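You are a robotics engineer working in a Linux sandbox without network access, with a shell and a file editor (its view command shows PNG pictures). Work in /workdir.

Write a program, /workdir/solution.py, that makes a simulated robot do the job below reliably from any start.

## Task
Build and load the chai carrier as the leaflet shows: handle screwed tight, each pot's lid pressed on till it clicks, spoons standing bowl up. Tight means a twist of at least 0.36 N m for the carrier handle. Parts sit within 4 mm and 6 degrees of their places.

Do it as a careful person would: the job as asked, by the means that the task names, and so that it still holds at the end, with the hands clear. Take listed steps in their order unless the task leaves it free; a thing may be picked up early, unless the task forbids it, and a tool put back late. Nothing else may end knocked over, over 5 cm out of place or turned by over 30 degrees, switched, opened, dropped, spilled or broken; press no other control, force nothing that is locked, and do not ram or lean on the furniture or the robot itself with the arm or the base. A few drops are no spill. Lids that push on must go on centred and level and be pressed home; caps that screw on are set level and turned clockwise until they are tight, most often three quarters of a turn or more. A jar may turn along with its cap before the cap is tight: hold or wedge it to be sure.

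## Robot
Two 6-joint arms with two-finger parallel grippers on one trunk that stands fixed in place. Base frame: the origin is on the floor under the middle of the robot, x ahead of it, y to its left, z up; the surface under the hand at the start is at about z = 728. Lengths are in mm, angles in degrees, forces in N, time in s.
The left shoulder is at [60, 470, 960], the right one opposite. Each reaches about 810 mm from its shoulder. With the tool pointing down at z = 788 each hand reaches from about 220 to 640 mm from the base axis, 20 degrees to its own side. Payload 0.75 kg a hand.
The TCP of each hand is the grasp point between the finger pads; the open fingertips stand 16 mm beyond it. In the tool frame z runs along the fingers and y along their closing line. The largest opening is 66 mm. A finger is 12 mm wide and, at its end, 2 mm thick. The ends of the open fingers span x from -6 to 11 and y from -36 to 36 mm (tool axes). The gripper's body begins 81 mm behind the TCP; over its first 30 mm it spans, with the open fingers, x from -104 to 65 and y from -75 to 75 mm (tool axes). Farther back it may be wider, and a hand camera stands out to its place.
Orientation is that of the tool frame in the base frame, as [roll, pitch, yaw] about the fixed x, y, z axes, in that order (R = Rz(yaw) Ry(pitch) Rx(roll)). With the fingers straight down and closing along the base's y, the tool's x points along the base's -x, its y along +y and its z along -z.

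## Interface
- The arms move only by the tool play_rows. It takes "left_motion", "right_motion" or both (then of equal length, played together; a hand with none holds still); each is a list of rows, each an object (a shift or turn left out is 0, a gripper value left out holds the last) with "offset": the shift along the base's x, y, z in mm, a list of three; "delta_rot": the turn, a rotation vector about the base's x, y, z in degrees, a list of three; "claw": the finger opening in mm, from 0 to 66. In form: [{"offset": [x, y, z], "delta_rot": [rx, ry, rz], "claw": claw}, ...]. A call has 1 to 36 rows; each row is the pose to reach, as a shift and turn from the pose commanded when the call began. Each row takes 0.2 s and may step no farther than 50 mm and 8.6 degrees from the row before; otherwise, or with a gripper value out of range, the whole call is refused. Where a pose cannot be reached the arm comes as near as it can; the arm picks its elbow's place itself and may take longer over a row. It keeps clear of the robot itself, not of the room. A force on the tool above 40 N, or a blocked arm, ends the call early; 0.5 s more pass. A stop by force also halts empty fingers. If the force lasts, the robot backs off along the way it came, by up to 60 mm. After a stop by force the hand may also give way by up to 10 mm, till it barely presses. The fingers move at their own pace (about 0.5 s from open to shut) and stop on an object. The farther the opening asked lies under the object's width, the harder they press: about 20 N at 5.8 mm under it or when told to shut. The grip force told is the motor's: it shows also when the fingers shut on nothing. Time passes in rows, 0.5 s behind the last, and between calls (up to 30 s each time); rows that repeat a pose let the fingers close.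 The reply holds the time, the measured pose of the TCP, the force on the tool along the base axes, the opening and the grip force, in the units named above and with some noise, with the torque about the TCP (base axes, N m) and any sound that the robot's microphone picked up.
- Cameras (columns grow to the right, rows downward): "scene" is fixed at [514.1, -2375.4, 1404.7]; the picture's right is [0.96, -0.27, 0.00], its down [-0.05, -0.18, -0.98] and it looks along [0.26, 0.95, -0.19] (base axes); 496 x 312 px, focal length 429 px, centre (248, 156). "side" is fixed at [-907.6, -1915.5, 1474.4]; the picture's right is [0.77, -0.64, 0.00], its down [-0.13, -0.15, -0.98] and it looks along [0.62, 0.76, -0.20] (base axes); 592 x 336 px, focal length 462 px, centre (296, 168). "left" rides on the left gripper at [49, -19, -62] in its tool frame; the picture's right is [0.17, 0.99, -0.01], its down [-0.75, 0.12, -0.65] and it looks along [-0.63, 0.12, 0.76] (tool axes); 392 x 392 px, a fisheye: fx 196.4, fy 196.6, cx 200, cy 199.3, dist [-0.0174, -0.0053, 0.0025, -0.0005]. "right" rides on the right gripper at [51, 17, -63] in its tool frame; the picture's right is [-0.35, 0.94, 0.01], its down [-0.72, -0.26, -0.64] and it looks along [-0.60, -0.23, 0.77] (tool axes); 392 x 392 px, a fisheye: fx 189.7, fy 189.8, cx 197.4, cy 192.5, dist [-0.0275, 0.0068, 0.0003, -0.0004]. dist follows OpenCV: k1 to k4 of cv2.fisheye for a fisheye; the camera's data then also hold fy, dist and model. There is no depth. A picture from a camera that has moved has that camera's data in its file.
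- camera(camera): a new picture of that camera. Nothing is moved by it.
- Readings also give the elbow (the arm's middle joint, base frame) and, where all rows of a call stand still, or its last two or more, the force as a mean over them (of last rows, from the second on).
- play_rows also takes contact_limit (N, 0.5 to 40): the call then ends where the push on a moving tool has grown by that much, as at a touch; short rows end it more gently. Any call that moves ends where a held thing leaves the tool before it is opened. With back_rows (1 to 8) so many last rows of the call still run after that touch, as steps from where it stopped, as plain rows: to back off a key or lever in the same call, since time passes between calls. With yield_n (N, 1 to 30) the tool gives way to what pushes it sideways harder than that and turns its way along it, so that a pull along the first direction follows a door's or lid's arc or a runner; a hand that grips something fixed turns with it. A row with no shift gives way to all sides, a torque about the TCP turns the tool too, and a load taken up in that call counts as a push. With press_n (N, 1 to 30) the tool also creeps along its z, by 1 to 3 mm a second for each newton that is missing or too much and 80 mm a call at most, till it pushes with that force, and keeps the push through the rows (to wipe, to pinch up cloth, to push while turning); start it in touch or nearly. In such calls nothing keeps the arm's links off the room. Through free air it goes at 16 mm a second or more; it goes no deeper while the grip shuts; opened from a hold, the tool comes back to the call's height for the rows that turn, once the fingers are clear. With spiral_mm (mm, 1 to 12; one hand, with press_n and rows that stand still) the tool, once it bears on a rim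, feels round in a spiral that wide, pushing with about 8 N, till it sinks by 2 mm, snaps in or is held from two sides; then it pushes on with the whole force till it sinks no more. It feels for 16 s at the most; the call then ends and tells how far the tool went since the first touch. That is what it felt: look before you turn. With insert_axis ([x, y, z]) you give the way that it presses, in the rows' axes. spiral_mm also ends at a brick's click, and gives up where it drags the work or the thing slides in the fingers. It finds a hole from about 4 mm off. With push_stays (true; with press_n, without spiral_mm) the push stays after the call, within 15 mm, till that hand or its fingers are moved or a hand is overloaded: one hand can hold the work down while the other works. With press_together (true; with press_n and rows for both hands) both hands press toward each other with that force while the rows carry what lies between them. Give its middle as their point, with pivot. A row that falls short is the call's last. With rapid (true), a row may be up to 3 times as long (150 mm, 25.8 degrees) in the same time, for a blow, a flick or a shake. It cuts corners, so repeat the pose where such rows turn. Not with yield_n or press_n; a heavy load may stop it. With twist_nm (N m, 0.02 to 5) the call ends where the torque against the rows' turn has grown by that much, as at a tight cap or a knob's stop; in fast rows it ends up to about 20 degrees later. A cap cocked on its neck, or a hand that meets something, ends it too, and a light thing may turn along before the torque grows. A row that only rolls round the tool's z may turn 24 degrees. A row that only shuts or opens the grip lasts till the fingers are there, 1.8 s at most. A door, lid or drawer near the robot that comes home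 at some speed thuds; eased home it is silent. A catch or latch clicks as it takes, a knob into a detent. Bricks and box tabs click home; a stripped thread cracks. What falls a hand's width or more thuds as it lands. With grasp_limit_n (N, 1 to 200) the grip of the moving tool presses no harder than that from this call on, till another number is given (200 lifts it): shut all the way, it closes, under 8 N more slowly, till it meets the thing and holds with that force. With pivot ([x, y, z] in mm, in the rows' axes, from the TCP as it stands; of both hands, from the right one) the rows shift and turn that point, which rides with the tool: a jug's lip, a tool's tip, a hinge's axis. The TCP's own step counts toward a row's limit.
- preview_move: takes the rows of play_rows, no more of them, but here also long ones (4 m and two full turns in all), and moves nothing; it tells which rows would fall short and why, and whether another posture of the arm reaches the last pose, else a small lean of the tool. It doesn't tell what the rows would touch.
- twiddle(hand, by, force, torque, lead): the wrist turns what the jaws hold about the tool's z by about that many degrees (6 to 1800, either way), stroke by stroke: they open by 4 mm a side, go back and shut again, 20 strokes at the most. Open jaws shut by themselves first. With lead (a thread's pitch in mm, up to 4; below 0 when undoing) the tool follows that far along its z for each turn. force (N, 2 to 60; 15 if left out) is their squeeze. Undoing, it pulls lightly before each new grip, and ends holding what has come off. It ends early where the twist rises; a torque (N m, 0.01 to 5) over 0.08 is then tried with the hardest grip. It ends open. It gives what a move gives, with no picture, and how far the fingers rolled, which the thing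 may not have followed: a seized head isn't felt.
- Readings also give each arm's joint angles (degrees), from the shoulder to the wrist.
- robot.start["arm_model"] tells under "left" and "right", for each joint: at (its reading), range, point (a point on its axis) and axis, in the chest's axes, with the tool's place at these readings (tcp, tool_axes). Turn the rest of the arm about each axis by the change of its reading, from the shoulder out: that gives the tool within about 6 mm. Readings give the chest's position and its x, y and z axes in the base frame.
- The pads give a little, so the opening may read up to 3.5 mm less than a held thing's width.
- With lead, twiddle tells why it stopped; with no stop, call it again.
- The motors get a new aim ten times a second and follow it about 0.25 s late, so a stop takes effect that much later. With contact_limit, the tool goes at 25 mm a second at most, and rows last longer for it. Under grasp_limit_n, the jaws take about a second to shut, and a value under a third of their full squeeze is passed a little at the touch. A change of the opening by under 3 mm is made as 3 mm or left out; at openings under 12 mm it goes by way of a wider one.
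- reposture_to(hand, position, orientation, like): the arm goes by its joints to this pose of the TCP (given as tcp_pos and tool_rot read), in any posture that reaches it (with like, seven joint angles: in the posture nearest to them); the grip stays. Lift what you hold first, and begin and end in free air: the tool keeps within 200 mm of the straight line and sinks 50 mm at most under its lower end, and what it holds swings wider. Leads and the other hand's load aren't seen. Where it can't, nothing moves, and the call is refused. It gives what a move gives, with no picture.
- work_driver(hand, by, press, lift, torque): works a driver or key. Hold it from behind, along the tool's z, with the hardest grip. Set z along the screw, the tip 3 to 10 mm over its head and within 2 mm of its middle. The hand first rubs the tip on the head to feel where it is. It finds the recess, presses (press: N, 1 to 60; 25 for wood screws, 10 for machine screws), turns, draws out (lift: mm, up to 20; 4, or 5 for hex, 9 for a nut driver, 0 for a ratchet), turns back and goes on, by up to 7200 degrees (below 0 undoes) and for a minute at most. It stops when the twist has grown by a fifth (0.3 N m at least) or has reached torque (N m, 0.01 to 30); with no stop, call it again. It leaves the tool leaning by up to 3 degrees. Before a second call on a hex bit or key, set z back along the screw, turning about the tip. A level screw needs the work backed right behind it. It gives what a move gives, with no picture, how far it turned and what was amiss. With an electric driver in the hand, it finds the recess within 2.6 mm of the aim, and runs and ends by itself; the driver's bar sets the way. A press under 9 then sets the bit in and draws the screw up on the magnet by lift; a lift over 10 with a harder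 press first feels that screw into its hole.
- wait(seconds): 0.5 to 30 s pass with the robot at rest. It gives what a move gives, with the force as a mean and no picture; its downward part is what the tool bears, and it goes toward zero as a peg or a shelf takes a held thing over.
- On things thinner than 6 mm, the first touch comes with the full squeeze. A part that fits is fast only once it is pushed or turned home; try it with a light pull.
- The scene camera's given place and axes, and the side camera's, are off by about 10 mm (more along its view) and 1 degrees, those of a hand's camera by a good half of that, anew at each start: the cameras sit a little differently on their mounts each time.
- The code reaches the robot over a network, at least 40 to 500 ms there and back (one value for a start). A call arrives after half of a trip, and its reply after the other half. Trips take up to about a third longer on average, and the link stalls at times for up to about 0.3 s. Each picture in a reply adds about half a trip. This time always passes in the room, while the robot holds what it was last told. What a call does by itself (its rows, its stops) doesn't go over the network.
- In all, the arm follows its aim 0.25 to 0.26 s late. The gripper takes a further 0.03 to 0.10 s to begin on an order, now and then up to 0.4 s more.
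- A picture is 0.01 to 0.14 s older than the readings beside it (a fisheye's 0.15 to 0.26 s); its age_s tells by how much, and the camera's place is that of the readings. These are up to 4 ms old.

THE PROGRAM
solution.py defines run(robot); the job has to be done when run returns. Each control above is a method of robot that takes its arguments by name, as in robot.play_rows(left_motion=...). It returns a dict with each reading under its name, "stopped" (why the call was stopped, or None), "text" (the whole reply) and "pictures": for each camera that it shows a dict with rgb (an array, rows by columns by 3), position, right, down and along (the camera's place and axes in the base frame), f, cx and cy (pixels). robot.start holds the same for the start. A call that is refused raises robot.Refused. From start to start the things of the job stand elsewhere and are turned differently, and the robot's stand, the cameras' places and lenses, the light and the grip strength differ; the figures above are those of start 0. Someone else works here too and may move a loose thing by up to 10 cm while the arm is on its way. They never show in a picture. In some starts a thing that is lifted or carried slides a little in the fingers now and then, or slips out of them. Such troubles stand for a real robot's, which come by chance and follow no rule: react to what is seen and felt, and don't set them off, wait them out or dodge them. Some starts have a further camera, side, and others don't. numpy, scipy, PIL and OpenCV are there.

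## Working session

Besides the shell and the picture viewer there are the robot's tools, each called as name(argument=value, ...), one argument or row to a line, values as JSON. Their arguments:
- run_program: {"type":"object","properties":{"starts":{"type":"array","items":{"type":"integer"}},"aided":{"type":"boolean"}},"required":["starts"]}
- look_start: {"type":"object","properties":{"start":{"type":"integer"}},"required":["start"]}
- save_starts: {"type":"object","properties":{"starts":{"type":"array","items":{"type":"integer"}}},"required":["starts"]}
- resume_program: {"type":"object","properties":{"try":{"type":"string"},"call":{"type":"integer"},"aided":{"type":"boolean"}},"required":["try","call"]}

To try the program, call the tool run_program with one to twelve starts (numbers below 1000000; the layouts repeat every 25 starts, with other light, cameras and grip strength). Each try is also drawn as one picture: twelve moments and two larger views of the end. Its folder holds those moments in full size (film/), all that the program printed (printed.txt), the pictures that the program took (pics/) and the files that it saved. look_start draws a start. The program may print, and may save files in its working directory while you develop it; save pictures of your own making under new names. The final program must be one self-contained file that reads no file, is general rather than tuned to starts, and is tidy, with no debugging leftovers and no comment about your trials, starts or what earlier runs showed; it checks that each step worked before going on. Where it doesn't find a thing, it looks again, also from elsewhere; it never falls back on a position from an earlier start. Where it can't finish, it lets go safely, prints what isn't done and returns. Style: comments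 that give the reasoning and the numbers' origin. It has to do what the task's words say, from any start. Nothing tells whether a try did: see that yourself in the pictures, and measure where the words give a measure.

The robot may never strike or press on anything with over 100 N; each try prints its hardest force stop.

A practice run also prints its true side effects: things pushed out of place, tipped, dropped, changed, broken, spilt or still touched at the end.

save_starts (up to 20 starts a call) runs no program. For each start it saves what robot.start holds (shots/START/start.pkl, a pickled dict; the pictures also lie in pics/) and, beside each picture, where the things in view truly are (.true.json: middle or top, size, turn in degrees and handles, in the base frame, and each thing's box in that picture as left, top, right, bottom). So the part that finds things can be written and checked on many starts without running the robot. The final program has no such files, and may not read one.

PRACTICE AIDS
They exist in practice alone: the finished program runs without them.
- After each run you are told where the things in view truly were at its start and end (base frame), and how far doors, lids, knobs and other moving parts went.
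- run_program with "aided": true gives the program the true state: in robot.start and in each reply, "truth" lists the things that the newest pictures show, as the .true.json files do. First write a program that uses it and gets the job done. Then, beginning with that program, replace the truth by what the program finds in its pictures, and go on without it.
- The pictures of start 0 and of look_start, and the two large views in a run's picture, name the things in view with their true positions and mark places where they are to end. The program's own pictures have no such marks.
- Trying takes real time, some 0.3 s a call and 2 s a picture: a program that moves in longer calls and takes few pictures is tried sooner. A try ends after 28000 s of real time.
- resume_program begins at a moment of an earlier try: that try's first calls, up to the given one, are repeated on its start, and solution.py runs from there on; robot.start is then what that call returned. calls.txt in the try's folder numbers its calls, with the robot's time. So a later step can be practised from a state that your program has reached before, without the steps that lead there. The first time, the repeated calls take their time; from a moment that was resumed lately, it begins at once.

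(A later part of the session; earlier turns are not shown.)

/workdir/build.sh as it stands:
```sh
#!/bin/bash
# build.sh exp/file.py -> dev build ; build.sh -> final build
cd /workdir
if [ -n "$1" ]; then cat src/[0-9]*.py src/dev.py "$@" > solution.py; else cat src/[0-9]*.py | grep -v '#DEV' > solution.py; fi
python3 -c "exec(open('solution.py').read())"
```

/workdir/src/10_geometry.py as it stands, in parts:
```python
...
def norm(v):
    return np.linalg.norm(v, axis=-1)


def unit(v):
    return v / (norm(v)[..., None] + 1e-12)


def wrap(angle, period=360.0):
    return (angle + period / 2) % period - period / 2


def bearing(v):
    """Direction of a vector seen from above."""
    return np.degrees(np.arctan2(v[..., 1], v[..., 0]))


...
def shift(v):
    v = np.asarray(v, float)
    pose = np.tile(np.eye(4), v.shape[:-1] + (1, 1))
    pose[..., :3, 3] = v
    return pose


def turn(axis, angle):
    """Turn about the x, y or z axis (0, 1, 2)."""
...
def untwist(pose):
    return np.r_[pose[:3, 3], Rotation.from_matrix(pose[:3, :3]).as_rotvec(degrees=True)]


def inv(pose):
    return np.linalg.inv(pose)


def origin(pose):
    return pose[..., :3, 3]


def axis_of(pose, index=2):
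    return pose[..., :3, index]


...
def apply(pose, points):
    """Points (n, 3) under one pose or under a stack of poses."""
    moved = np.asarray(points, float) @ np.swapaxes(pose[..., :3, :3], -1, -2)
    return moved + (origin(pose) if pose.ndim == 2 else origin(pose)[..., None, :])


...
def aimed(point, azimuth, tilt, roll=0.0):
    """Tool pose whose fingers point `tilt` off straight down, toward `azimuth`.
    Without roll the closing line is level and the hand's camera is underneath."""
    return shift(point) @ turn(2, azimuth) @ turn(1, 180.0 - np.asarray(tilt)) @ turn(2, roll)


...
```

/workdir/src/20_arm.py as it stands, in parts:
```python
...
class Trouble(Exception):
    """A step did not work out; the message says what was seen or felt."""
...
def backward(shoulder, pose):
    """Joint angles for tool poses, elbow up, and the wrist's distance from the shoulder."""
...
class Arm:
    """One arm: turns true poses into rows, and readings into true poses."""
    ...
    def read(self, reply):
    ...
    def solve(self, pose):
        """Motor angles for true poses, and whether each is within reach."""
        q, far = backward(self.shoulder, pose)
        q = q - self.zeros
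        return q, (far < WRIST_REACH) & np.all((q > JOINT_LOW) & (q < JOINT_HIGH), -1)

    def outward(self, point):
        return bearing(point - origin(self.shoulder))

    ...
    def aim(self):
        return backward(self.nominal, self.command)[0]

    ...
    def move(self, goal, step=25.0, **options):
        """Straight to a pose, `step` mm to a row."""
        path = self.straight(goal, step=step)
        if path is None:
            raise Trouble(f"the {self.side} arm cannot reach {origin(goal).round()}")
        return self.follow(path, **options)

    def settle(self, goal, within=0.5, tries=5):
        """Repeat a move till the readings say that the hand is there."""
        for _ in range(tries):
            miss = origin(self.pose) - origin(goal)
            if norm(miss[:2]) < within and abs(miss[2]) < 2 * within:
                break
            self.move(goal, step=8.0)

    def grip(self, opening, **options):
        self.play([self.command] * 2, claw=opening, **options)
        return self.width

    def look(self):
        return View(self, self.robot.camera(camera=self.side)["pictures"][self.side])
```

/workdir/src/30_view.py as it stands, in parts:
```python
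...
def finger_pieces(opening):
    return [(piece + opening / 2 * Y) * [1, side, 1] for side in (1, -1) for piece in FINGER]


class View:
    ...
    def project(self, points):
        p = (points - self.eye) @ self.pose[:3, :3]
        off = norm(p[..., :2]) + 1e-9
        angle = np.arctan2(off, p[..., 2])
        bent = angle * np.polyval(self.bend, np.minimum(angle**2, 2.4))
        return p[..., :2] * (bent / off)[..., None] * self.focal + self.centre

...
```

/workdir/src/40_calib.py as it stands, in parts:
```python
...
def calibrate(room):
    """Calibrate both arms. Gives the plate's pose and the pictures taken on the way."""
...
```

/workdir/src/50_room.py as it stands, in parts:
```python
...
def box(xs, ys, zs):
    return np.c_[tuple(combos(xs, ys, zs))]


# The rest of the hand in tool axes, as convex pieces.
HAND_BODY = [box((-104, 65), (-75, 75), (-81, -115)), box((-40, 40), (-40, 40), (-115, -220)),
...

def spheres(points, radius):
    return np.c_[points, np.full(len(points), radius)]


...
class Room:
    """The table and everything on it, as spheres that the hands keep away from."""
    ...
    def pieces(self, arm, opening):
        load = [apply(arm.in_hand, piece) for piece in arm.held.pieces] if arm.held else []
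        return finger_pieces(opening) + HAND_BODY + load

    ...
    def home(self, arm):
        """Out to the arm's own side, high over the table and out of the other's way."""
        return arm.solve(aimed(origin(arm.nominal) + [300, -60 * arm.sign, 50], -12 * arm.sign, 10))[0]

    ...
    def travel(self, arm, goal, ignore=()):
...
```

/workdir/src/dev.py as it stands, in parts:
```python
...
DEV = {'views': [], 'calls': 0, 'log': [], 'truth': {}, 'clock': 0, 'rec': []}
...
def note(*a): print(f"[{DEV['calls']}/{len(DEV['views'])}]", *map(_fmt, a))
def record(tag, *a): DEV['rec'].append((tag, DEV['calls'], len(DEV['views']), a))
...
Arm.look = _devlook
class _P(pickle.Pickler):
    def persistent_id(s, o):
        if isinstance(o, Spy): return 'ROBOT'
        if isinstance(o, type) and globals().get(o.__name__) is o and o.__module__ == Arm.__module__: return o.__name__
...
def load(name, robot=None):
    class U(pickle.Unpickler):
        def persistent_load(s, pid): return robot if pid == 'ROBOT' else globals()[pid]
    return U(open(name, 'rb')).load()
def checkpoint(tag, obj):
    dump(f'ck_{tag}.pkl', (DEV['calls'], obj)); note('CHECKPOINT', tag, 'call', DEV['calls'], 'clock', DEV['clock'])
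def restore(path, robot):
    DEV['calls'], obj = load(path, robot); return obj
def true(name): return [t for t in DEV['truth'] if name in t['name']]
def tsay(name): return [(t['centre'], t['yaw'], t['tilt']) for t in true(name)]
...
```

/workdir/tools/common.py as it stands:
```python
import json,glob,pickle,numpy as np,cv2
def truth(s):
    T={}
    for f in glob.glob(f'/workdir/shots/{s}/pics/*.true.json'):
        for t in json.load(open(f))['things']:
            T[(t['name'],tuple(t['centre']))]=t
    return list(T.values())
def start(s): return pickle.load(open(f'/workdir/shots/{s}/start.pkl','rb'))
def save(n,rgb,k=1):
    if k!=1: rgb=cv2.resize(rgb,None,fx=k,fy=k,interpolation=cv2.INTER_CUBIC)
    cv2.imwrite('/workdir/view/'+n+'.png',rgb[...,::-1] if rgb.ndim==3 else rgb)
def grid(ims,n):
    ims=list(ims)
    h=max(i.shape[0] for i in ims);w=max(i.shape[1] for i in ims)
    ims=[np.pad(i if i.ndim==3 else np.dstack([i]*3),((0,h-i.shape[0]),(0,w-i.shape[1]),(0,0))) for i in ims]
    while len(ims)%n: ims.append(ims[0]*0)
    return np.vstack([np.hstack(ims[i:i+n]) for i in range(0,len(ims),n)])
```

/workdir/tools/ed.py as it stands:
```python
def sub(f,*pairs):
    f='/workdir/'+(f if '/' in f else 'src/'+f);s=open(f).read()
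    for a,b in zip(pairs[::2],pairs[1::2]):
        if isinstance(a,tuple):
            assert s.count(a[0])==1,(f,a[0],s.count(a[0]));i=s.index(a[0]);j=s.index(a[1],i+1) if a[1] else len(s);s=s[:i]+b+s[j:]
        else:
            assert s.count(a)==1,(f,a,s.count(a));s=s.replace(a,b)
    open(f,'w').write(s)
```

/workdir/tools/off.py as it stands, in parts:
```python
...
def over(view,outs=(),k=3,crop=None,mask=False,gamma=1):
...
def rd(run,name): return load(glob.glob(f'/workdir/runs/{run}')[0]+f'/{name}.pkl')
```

View /workdir/view/a.png

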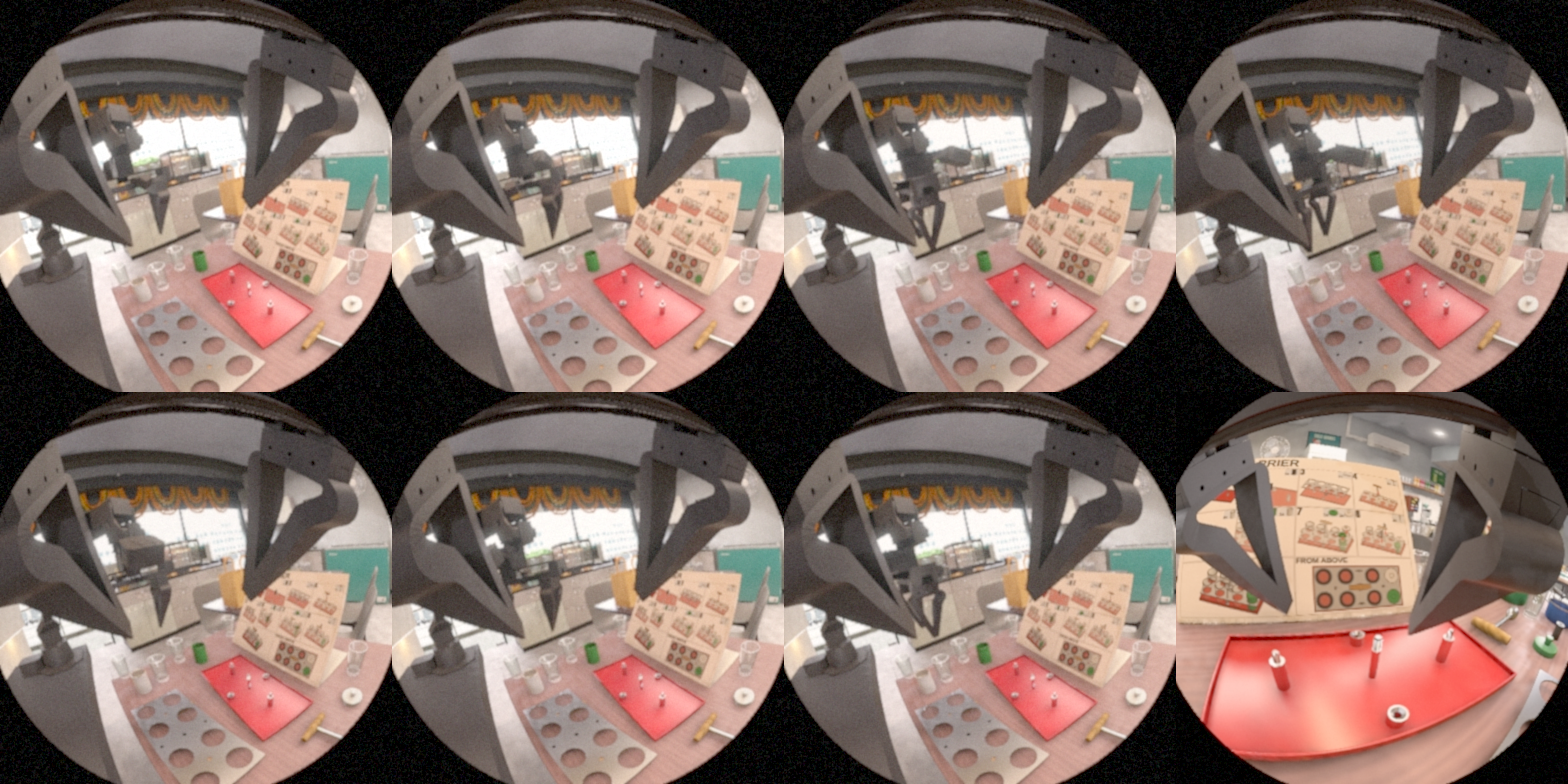

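View /workdir/view/b.png

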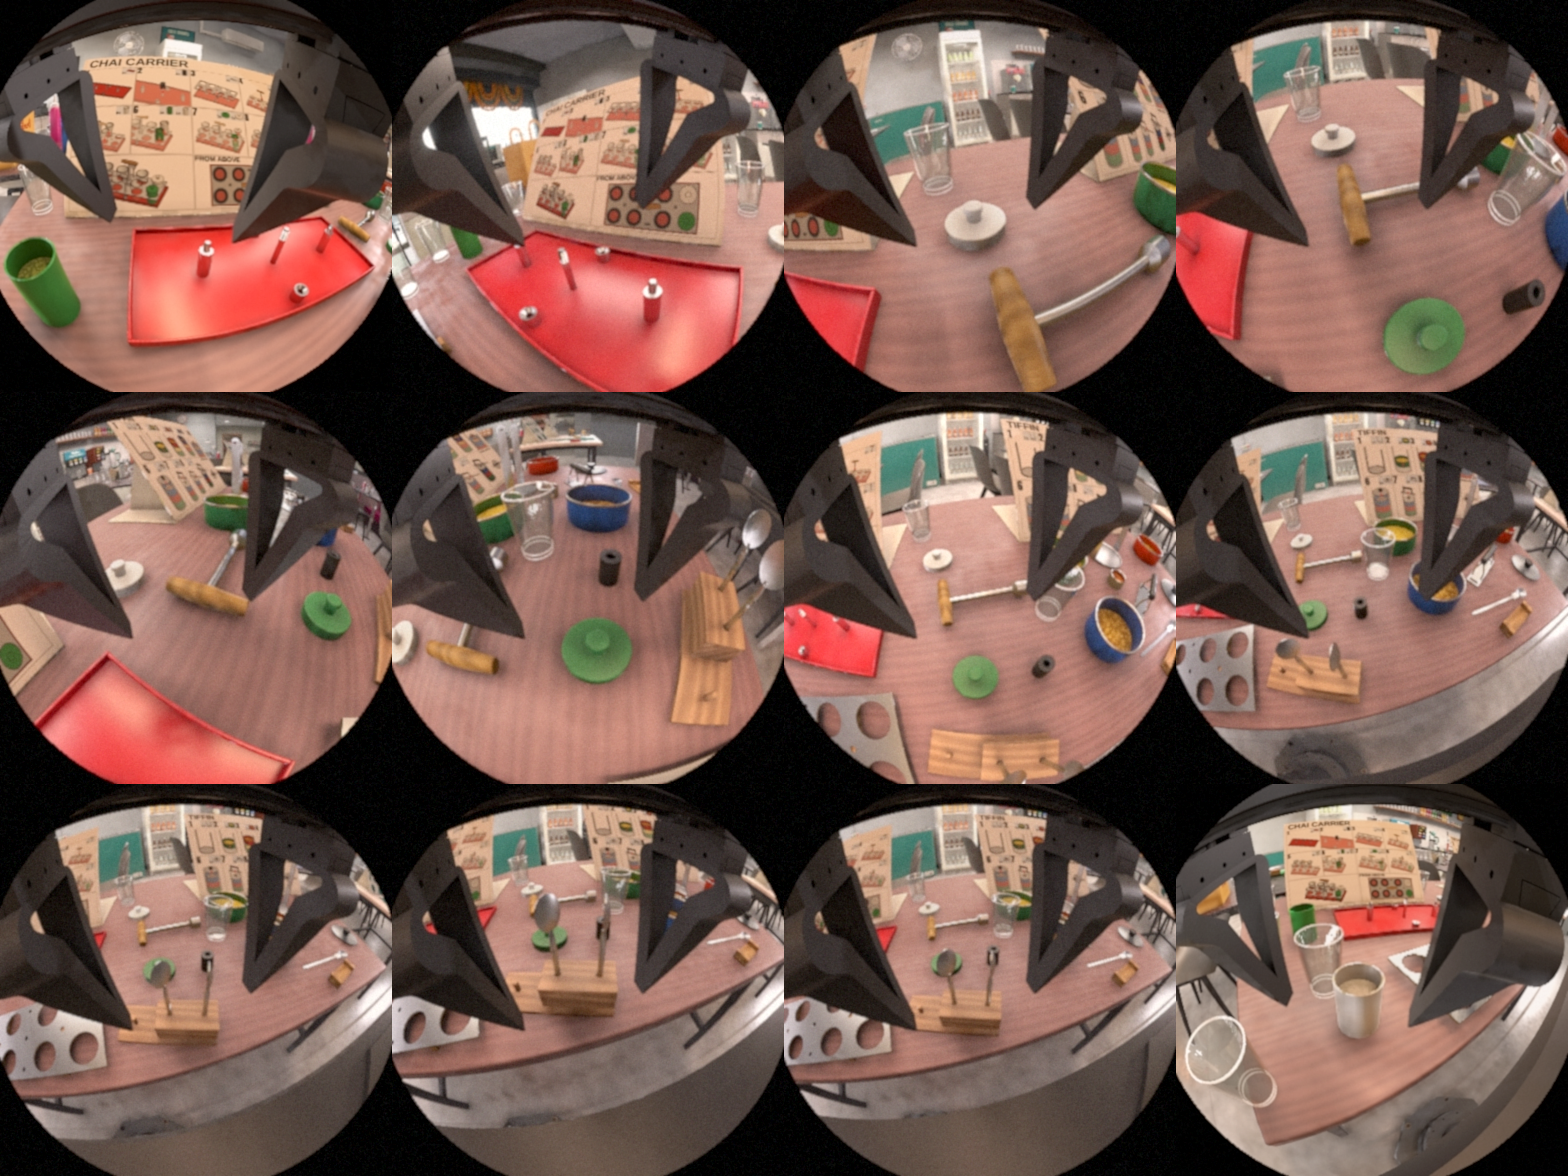

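View /workdir/view/c.png

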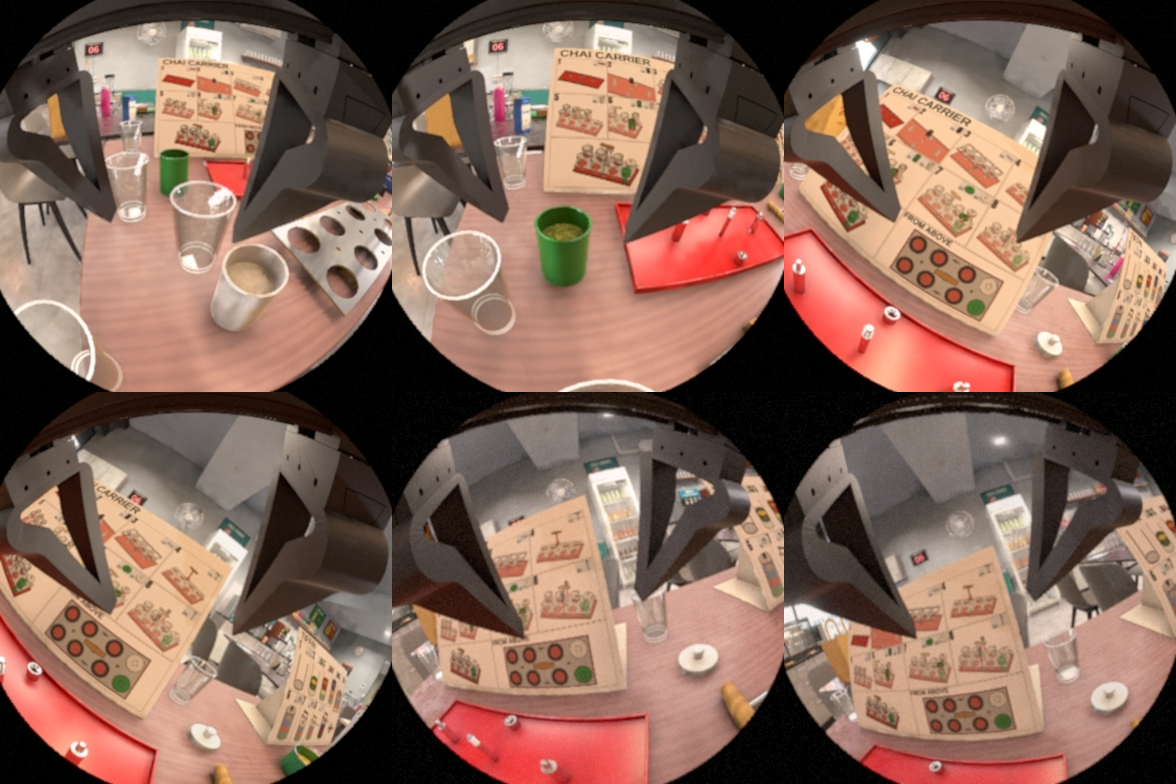

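```bash
cd /workdir/tools && cat >> off.py <<'E'
def pin(view,at,half,n=400,outs=(),gamma=1,up=Z):
    "virtual pinhole picture looking at a point, +-half mm wide there"
    at=np.asarray(at,float);d=unit(at-view.eye);r=unit(np.cross(d,up));dn=np.cross(d,r)
    u,v=np.meshgrid(*[np.linspace(-half,half,n)]*2)
    px=view.project(at+u[...,None]*r+v[...,None]*dn)
    im=cv2.remap(view.rgb,np.float32(px),None,cv2.INTER_CUBIC);im=np.uint8((im/255.)**gamma*255)
    for o,col in zip(outs,[(0,255,0),(255,0,255),(0,255,255),(255,255,0)]*20):
        P=np.asarray(o)[:,:3]-view.eye;P=P/(P@d)[:,None]*norm(at-view.eye)
        for a,b in zip(P@r,P@dn): cv2.circle(im,(int((a/half+1)/2*(n-1)*8),int((b/half+1)/2*(n-1)*8)),8,col,-1,cv2.LINE_AA,3)
    return im
def wire(piece,n=8):
    h=ConvexHull(piece);E=set()
    for s,nb,eq in zip(h.simplices,h.neighbors,h.equations):
        for k in range(3):
            if eq[:3]@h.equations[nb[k]][:3]<.999: E.add(tuple(sorted(np.delete(s,k))))
    return np.vstack([np.linspace(piece[a],piece[b],n) for a,b in E])
E
cat > t3.py <<'E'
from off import *
V,p=load('/workdir/view/V7.pkl')
log=rd('007_start0','log')
L=V[0].arm
ims=[]
for v in V[20:27]:
    r=[l for l in log if l[0]==v.call-1][0][3];L.read(r);T=L.pose
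    B=[box((-104,-58),(-22,22),(-92,-137)),box((-62,-25),(-15,15),(-105,-130)),box((-30,25),(-52,52),(-72,-100)),box((-30,25),(-25,25),(-100,-200)),box((35,65),(-35,-3),(-55,-90))]
    ims.append(pin(v,apply(T,[0,0,-80]),130,390,[np.vstack([apply(T,wire(b)) for b in B]),np.vstack([apply(T,wire(b,4)) for b in finger_pieces(66)])],.6))
save('a',grid(ims,4))
E
python3 t3.py
```

```text
(no output)
```

View /workdir/view/a.png

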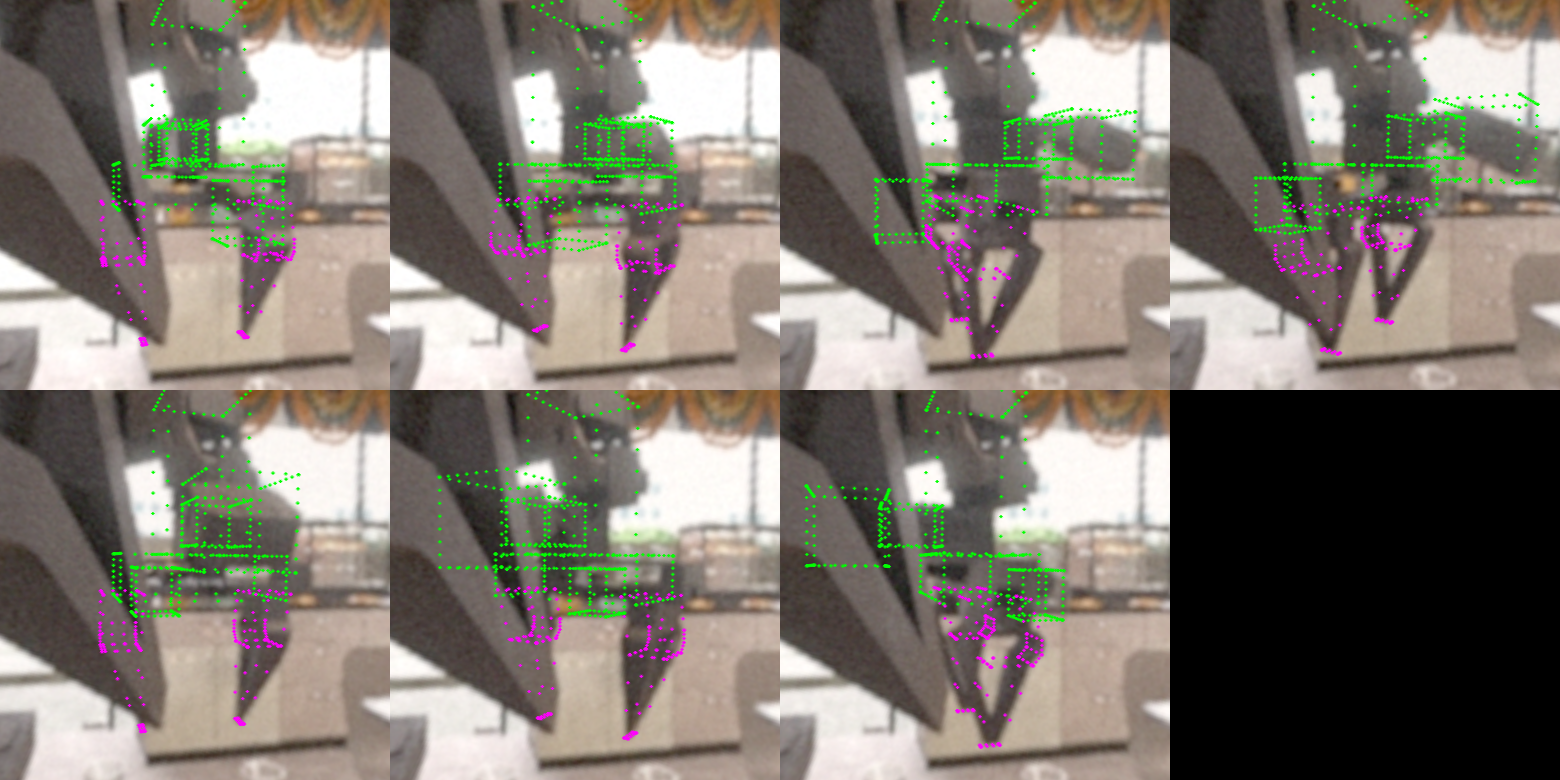

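```bash
cd /workdir/tools && cat > t3.py <<'E'
from off import *
V,p=load('/workdir/view/V7.pkl')
log=rd('007_start0','log')
last={}
for l in log:
    for t in l[3].get('truth',[]):
        k=t['name'];s=(t['centre'],t['yaw'],t['tilt'])
        if 'glass' in k or 'spoon' in k: continue
        if k in last and norm(np.subtract(last[k][0],s[0]))>1.5: print(l[0],l[1],l[3].get('clock'),k,last[k],s,l[3].get('right_tcp_pos'))
        last[k]=s
for t in log[-1][3]['truth']: print(t)
print([(v.index,v.call) for v in V[28:40]])
E
python3 t3.py
```

```text
111 play_rows 218.6 carrier handle ([530.0, -258.0, 740.0], 180.0, 91) ([545.0, -306.0, 740.0], 178.0, 91) [594.1, -239.8, 797.9]
{'name': 'carrier base', 'centre': [554.0, 19.0, 756.0], 'size': [330.0, 154.0, 56.0], 'yaw': -101.0, 'tilt': 0, 'foot_top_z': [728.0, 784.0]}
{'name': 'spacer sleeve', 'centre': [410.0, -347.0, 745.0], 'size': [22.0, 22.0, 34.0], 'yaw': -123.0, 'tilt': 0, 'foot_top_z': [728.0, 762.0]}
{'name': 'ring plate', 'centre': [339.0, 1.0, 746.0], 'size': [324.0, 148.0, 3.0], 'yaw': 92.0, 'tilt': 0, 'foot_top_z': [744.0, 747.0]}
{'name': 'cutting glass', 'centre': [497.0, -400.0, 771.0], 'size': [58.0, 55.0, 85.0], 'yaw': -138.0, 'tilt': 0, 'foot_top_z': [728.0, 814.0]}
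{'name': 'cutting glass', 'centre': [292.0, 387.0, 771.0], 'size': [58.0, 55.0, 85.0], 'yaw': -138.0, 'tilt': 0, 'foot_top_z': [728.0, 814.0]}
{'name': 'cutting glass', 'centre': [403.0, 269.0, 771.0], 'size': [58.0, 55.0, 85.0], 'yaw': 19.0, 'tilt': 0, 'foot_top_z': [728.0, 814.0]}
{'name': 'cutting glass', 'centre': [507.0, 334.0, 771.0], 'size': [58.0, 55.0, 85.0], 'yaw': -68.0, 'tilt': 0, 'foot_top_z': [728.0, 814.0]}
{'name': 'cutting glass', 'centre': [764.0, 327.0, 771.0], 'size': [58.0, 55.0, 85.0], 'yaw': -46.0, 'tilt': 0, 'foot_top_z': [728.0, 814.0]}
{'name': 'cutting glass', 'centre': [758.0, -216.0, 771.0], 'size': [58.0, 55.0, 85.0], 'yaw': 13.0, 'tilt': 0, 'foot_top_z': [728.0, 814.0]}
{'name': 'white sugar pot', 'centre': [330.0, 253.0, 763.0], 'size': [50.0, 50.0, 70.0], 'yaw': 76.0, 'tilt': 0, 'foot_top_z': [728.0, 798.0]}
{'name': 'green fennel pot', 'centre': [559.0, 260.0, 763.0], 'size': [50.0, 50.0, 70.0], 'yaw': -41.0, 'tilt': 0, 'foot_top_z': [728.0, 798.0]}
{'name': 'stirring spoon', 'centre': [315.0, -263.0, 794.0], 'size': [24.0, 8.0, 120.0], 'yaw': 116.0, 'tilt': 0, 'foot_top_z': [734.0, 854.0]}
{'name': 'stirring spoon', 'centre': [301.0, -306.0, 794.0], 'size': [24.0, 8.0, 120.0], 'yaw': 159.0, 'tilt': 1, 'foot_top_z': [734.0, 855.0]}
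{'name': 'carrier handle', 'centre': [545.0, -306.0, 740.0], 'size': [80.0, 26.0, 142.0], 'yaw': 178.0, 'tilt': 91, 'foot_top_z': [723.0, 757.0]}
{'name': 'white pot lid', 'centre': [653.0, -245.0, 742.0], 'size': [56.0, 56.0, 27.0], 'yaw': -159.0, 'tilt': 0, 'foot_top_z': [728.0, 755.0]}
{'name': 'green pot lid', 'centre': [425.0, -264.0, 742.0], 'size': [56.0, 56.0, 27.0], 'yaw': -17.0, 'tilt': 0, 'foot_top_z': [728.0, 755.0]}
[(28, 107), (29, 110), (30, 112), (31, 114), (32, 116), (33, 118), (34, 120), (35, 122), (36, 124), (37, 126), (38, 128), (39, 131)]
```

```bash
cd /workdir/tools && cat > t3.py <<'E'
from off import *
V,p=load('/workdir/view/V7.pkl')
G=p@inv(shift([339,1,747.3])@turn(2,-88))
B=G@shift([554,19,728])@turn(2,-101)
def ax(T,P,h): return apply(T,[np.add(P,[0,0,z]) for z in range(0,h+1,10)])
ims=[]
for i,P in ((27,[0,0,0]),(27,[-89,0,0]),(27,[0,-58,0]),(27,[-160,-72,0]),(29,[0,0,0]),(29,[89,0,0]),(29,[0,-58,0]),(30,[160,72,0])):
    ims.append(pin(V[i],apply(B,np.add(P,[0,0,25 if P[1]==0 else 5])),35,390,[ax(B,P,60)]))
save('a',grid(ims,4))
E
python3 t3.py
```

```text
(no output)
```

View /workdir/view/a.png

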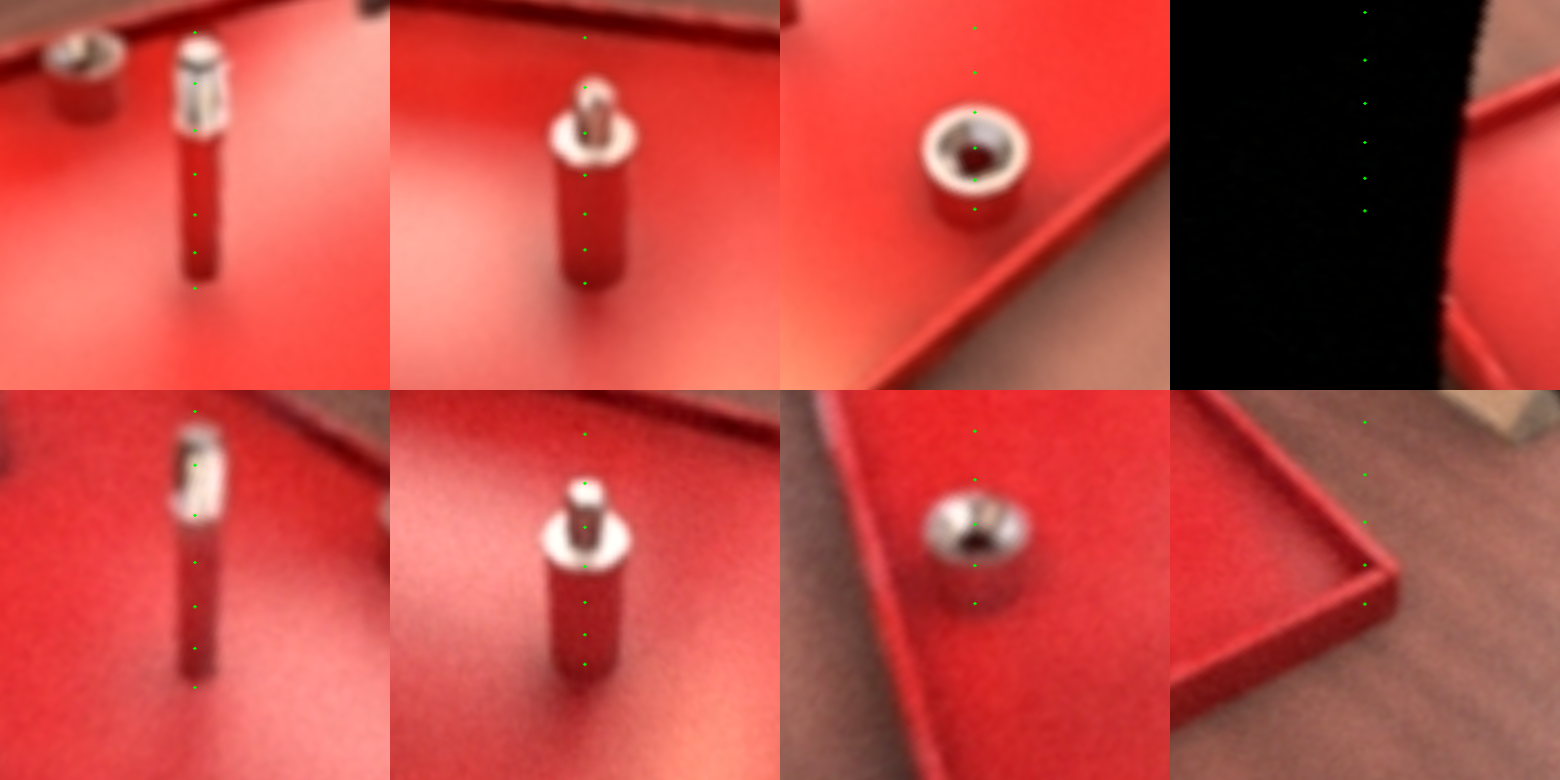

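```bash
cd /workdir/tools && cat > t3.py <<'E'
from off import *
V,p=load('/workdir/view/V7.pkl')
G=p@inv(shift([339,1,747.3])@turn(2,-88))
def ax(P,h): return apply(G,[np.add(P,[0,0,z]) for z in range(0,h+1,10)])
ims=[]
for i,P,z,half in ((30,[653,-245],15,39),(33,[425,-264],15,39),(33,[410,-347],15,39),(31,[410,-347],15,39),(30,[545,-250],12,58.5),(30,[545,-360],12,39),(39,[330,253],35,58.5),(41,[559,260],35,58.5),(40,[403,269],45,58.5),(33,[497,-400],45,58.5),(37,[310,-275],65,78),(33,[310,-275],55,78)):
    P=[*P,728];ims.append(pin(V[i],apply(G,np.add(P,[0,0,z])),half,390,[ax(P,2*z)]))
save('a',grid(ims,4))
E
python3 t3.py
```

```text
(no output)
```

View /workdir/view/a.png

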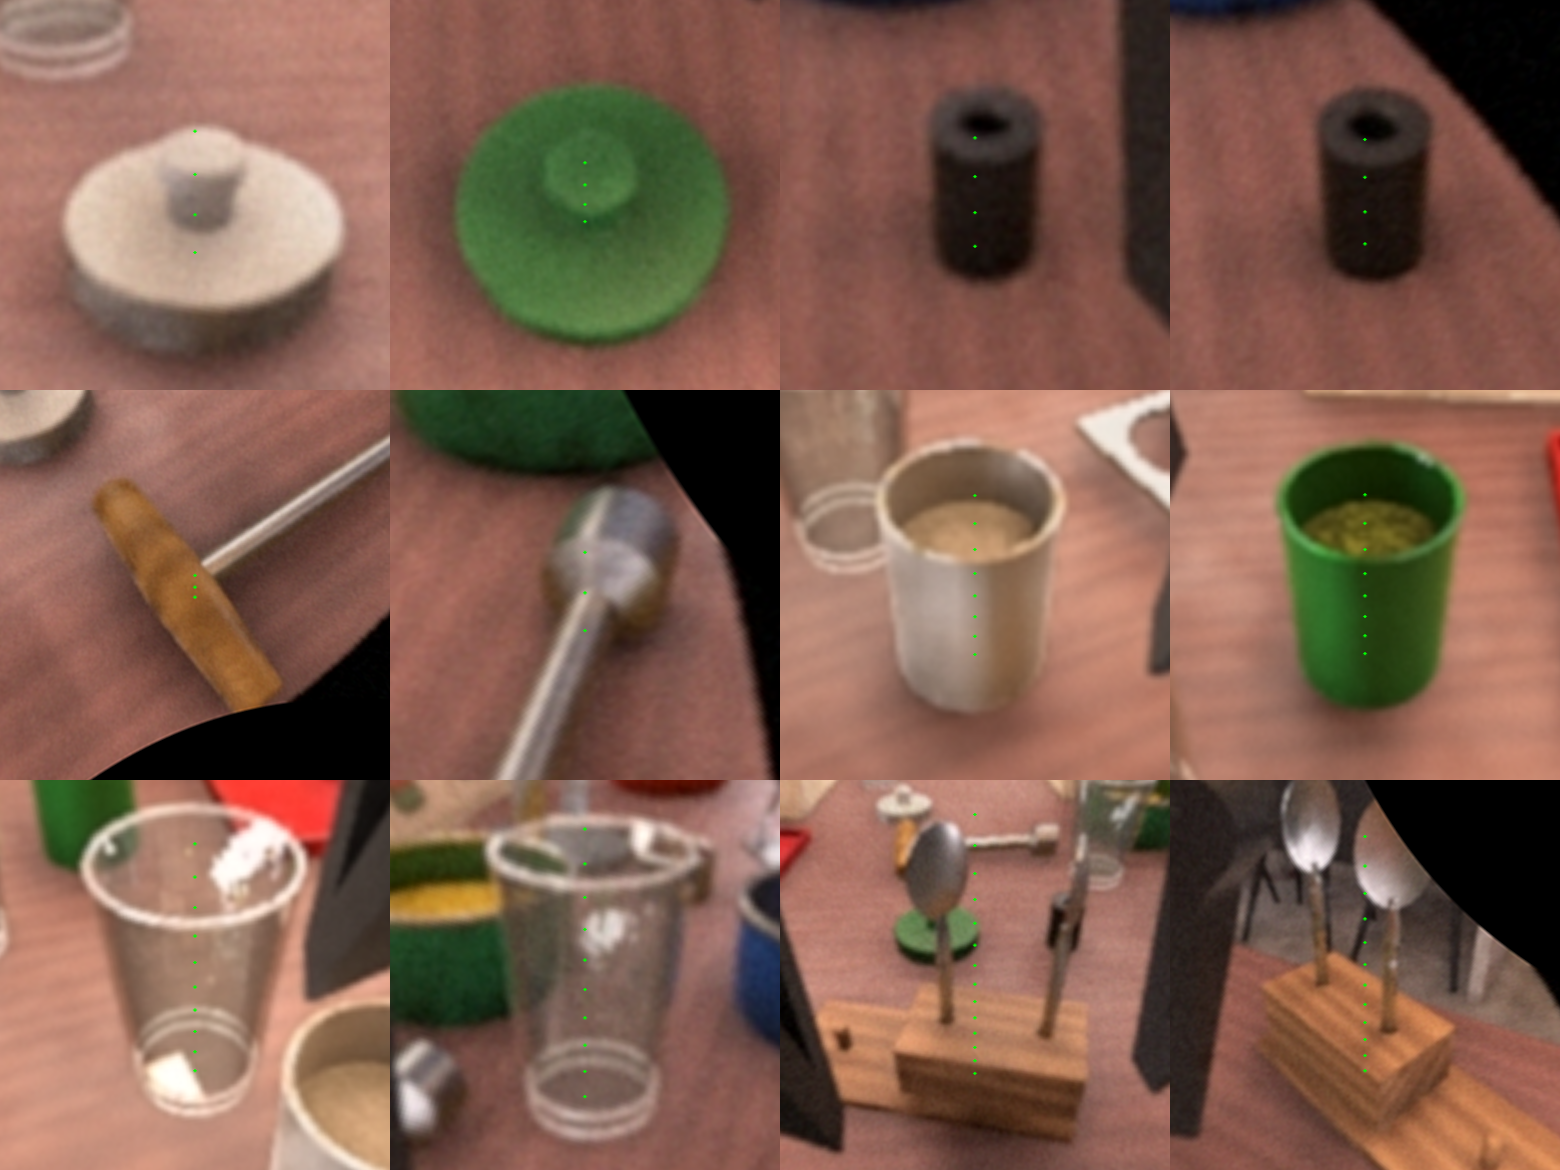

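```bash
cd /workdir/tools && cat > e.py <<'E'
from ed import sub
sub('50_room.py',('# The rest of the hand','def spheres'),'''# The rest of the hand in tool axes, as convex pieces (from the task's figures and from
# pictures of one hand by the other): the fingers' rail, the wrist, the bracket on its back.
HAND_BODY = [box((-30, 25), (-62, 62), (-72, -100)), box((-32, 28), (-30, 30), (-100, -215)),
             box((-104, -30), (-23, 23), (-88, -137))]
CAMERA_BODY = box((-14, 14), (-14, 14), (3, -20))  # in the camera's axes


''','return finger_pieces(opening) + HAND_BODY + load','return finger_pieces(opening) + HAND_BODY + [apply(arm.told_mount, CAMERA_BODY)] + load')
sub('dev.py','class _P(','''_follow = Arm.follow
def _devfollow(self, path, **o):
    q0 = self.q.copy(); r = _follow(self, path, **o)
    record('follow', self.side, q0, np.array(path), self.q.copy(), self.aim(), self.sense.copy(), self.command_known, r, getattr(self.held, 'name', None)); return r
Arm.follow = _devfollow
def feel(a): return np.r_[a.reply[a.side + '_wrist_force']], 100 * np.r_[a.reply[a.side + '_torque']], a.width, a.reply[a.side + '_grip_force']
class _P(''')
E
python3 e.py; cd ..; cat > exp/h.py <<'E'
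def begin(robot,ck=None):
    if ck: room,plate,G=restore(ck,robot)
    else:
        room=Room(robot)
        plate,views=calibrate(room)
        t=true('plate')[0];G=plate@inv(shift([*t['centre'][:2],t['foot_top_z'][1]])@turn(2,wrap(t['yaw']+90,180)-90))
        note(untwist(plate),untwist(G))
        room.travel(room.arms[1],room.home(room.arms[1]))
        checkpoint('cal',(room,plate,G))
    DEV['G']=G
    return room,plate
def tpose(name,i=0):
    t=true(name)[i];return DEV['G']@shift([*t['centre'][:2],t['foot_top_z'][0]])@turn(2,t['yaw'])
def goto(room,a,T):
    q,ok=a.solve(T)
    if not ok: raise Trouble(f'unreachable {q} {backward(a.shoulder,T)[1]}')
    room.travel(a,q)
E
cat > exp/e2.py <<'E'
def experiment(robot):
    room,plate=begin(robot);L,R=room.arms
    room.floor=room.table+100
    # plate in one hand
    yaw=bearing(axis_of(plate,0))
    T=aimed(apply(plate,[50,0,4]),yaw+180,0)
    goto(room,R,shift(70*Z)@T);R.grip(50);R.settle(shift(25*Z)@T);R.move(T,step=8);R.settle(T);R.look()
    note(feel(R));R.grip(0);note(feel(R),tsay('plate'))
    for h in (3,6,10,20,40,80):
        R.move(shift(h*Z)@T,step=8);note(h,origin(R.pose)-origin(T),feel(R),tsay('plate'))
    R.look()
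    R.read(robot.wait(seconds=10));note(feel(R),tsay('plate'))
    R.move(shift([0,-120,150])@T,step=15);note(feel(R),tsay('plate'));R.look()
    # batten
    T2=aimed(apply(plate,[-89,0,2]),yaw,0,90)
    goto(room,L,shift(70*Z)@T2);L.look();L.move(T2,step=8);L.grip(0);note('batten',feel(L))
    L.move(shift(12*Y)@T2,step=4);note(origin(L.pose)-origin(T2),feel(L));L.look();L.move(T2,step=4);L.grip(66);L.move(shift(100*Z)@T2);L.look()
    room.travel(L,room.home(L))
    note(tsay('plate'))
    R.move(shift(40*Z)@T,step=15);R.move(T,step=5);R.grip(50);R.move(shift(90*Z)@T);note(tsay('plate'))
    room.travel(R,room.home(R))
    B=tpose('base');p=apply(B,[-89,0,28]);T=aimed(p,L.outward(p),25)
    goto(room,L,shift(70*Z)@T);L.look();L.move(T,step=8);L.settle(T);L.grip(0);note('post',feel(L),tsay('base'))
    for d in (5,10,20,40,65):
        r=L.move(shift([-.3*d,-d,0])@T,step=5);note(d,origin(L.pose)-origin(T),feel(L),tsay('base'))
        if r or norm(origin(L.pose)-origin(T))<d-12: break
    L.grip(66);L.move(shift(100*Z)@L.pose);L.look();room.travel(L,room.home(L))
E
./build.sh exp/h.py exp/e2.py
```

```text
(no output)
```

run_program(
  starts=[0],
  aided=true,
)

```text
start 0: the program ran to its end; ended at 244 s after 109 calls; force stops 0; side effects: none; picture: runs/008_start0/film.png
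truly, at the start (base frame, mm): carrier base middle [554.0, 19.0, 756.0], turned -101.0 degrees; spacer sleeve middle [410.0, -347.0, 745.0], turned -123.0 degrees; ring plate middle [339.0, 1.0, 746.0], turned 92.0 degrees; cutting glass middle [497.0, -400.0, 771.0], turned -138.0 degrees; cutting glass middle [292.0, 387.0, 771.0], turned -138.0 degrees; cutting glass middle [403.0, 269.0, 771.0], turned 19.0 degrees; cutting glass middle [507.0, 334.0, 771.0], turned -68.0 degrees; cutting glass middle [764.0, 327.0, 771.0], turned -46.0 degrees; cutting glass middle [758.0, -216.0, 771.0], turned 13.0 degrees; white sugar pot middle [330.0, 253.0, 763.0], turned 76.0 degrees; green fennel pot middle [559.0, 260.0, 763.0], turned -41.0 degrees; stirring spoon middle [315.0, -263.0, 794.0], turned 116.0 degrees; stirring spoon middle [301.0, -306.0, 794.0], turned 159.0 degrees; carrier handle middle [530.0, -258.0, 740.0], turned 180.0 degrees; white pot lid middle [653.0, -245.0, 742.0], turned -159.0 degrees; green pot lid middle [425.0, -264.0, 742.0], turned -17.0 degrees
truly, at the end (base frame, mm): carrier base middle [538.0, -46.0, 756.0], turned -99.0 degrees; spacer sleeve middle [410.0, -347.0, 745.0], turned -123.0 degrees; ring plate middle [339.0, 1.0, 746.0], turned 93.0 degrees; cutting glass middle [497.0, -400.0, 771.0], turned -138.0 degrees; cutting glass middle [292.0, 387.0, 771.0], turned -138.0 degrees; cutting glass middle [403.0, 269.0, 771.0], turned 19.0 degrees; cutting glass middle [507.0, 334.0, 771.0], turned -68.0 degrees; cutting glass middle [764.0, 327.0, 771.0], turned -46.0 degrees; cutting glass middle [758.0, -216.0, 771.0], turned 13.0 degrees; white sugar pot middle [330.0, 253.0, 763.0], turned 76.0 degrees; green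 fennel pot middle [559.0, 260.0, 763.0], turned -41.0 degrees; stirring spoon middle [315.0, -263.0, 794.0], turned 116.0 degrees; stirring spoon middle [301.0, -306.0, 794.0], turned 159.0 degrees; carrier handle middle [522.0, -281.0, 740.0], turned 175.0 degrees; white pot lid middle [653.0, -245.0, 742.0], turned -159.0 degrees; green pot lid middle [425.0, -264.0, 742.0], turned -17.0 degrees
```

```bash
cd /workdir; cat runs/008_start0/printed.txt | cut -c1-260; cd tools; cat > sheet.py <<'E'
from off import *
V=rd(sys.argv[1],'views');idx=eval('np.r_['+sys.argv[2]+']')
save('a',grid([cv2.putText(over(V[i],k=1,gamma=.8).copy(),str(i),(5,20),0,.6,(255,255,0),2) for i in idx if i<len(V)],4))
E
python3 sheet.py 008_start0 20:28
```

```text
[46/20] calibration misfit [1.8 2.3 2.4 1.5 2.  1.  2.4 1.6 2.5 2.5 1.8 1.8 1.8 1.1 1.2 1.5 1.2 2.2 2.  3.5]
[46/20] [337.    4.9 745.3   0.    0.  -87.2] [-1.9 -0.9 -1.7  0.   0.   0.8]
[47/20] CHECKPOINT cal call 47 clock 110.2
[61/21] (array([ 9.2, 15.2, -5.9]), array([-35.,  16.,   9.]), 50.0, 0.1)
[62/21] (array([ 7.1, 10.7, -0.1]), array([-2., 10., -2.]), 25.2, 20.0) [([338.0, 1.0, 746.0], 92.0, 0)]
[63/21] 3 [-1.7 -1.4 -0.6] (array([ 9.1, 15.1, -3.2]), array([11., -6., -6.]), 25.2, 20.3) [([337.0, -1.0, 746.0], 92.0, 0)]
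[64/21] 6 [-1.4 -2.7  2.4] (array([-3.3, -3.1, -9.1]), array([ 19., -20.,  -5.]), 25.2, 20.3) [([337.0, -3.0, 749.0], 93.0, 1)]
[65/21] 10 [-0.1 -0.9  7. ] (array([ 9.5, 13.3, -8.8]), array([-23.,   9.,  -2.]), 25.2, 20.1) [([339.0, -1.0, 754.0], 92.0, 0)]
[66/21] 20 [-1.8 -1.6 16.5] (array([ 7.9, 11.5, -9.1]), array([ 12., -24.,   3.]), 25.2, 20.3) [([337.0, -1.0, 763.0], 93.0, 0)]
[67/21] 40 [-1.7 -1.8 37.3] (array([-0.9, -2.7, -9.7]), array([ 19., -17.,  -2.]), 25.2, 20.2) [([337.0, -2.0, 784.0], 93.0, 1)]
[68/21] 80 [-0.4 -0.9 77.6] (array([ -1.2,  -3.4, -10.4]), array([ 21., -10.,  -7.]), 25.2, 20.1) [([338.0, -1.0, 824.0], 93.0, 1)]
[70/22] (array([-1.1, -1.9, -9.8]), array([ 19., -14.,  -2.]), 25.2, 19.7) [([338.0, -1.0, 824.0], 93.0, 1)]
[71/22] (array([ 8.8, 11.1, -4.5]), array([  7., -31.,   1.]), 25.2, 20.2) [([340.0, -118.0, 902.0], 92.0, 1)]
[77/24] batten (array([-7.8, 11.7,  3.8]), array([-17., -25.,   0.]), 11.1, 19.6)
[78/24] [-0.   7.7  1.7] (array([  6.8, -13.1,   0.6]), array([20., 21., -6.]), 11.0, 20.2)
[85/26] [([337.0, -126.0, 881.0], 95.0, 25)]
[89/26] [([339.0, 1.0, 746.0], 93.0, 0)]
[99/27] post (array([ 4.4, -2.7,  0.8]), array([-15.,  10.,  -5.]), 13.8, 19.9) [([554.0, 19.0, 756.0], -101.0, 0)]
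[100/27] 5 [-0.4 -1.7 -1.5] (array([-17.1,  13.8,   6. ]), array([-13.,   4.,  -8.]), 13.8, 19.6) [([555.0, 17.0, 756.0], -102.0, 0)]
[101/27] 10 [-1.  -6.1 -1.2] (array([-14.6,  14.3,   4. ]), array([-17., -26.,   6.]), 13.8, 20.2) [([554.0, 13.0, 756.0], -101.0, 0)]
[102/27] 20 [ -6.  -18.5  -1.2] (array([-15.9,  14.7,   3. ]), array([-17., -22.,   5.]), 13.8, 20.0) [([550.0, 0.0, 756.0], -101.0, 0)]
[103/27] 40 [-11.8 -39.5  -1.4] (array([-15. ,  16. ,   3.4]), array([-25., -14.,   2.]), 13.8, 19.6) [([545.0, -20.0, 756.0], -100.0, 0)]
[104/27] 65 [-19.6 -64.1  -2. ] (array([-15.5,  17.5,   3.3]), array([-20., -18.,  -1.]), 13.8, 20.0) [([538.0, -45.0, 756.0], -99.0, 0)]
real 239 cpu 9
                                                                                                                                                                                                                                                                    
```

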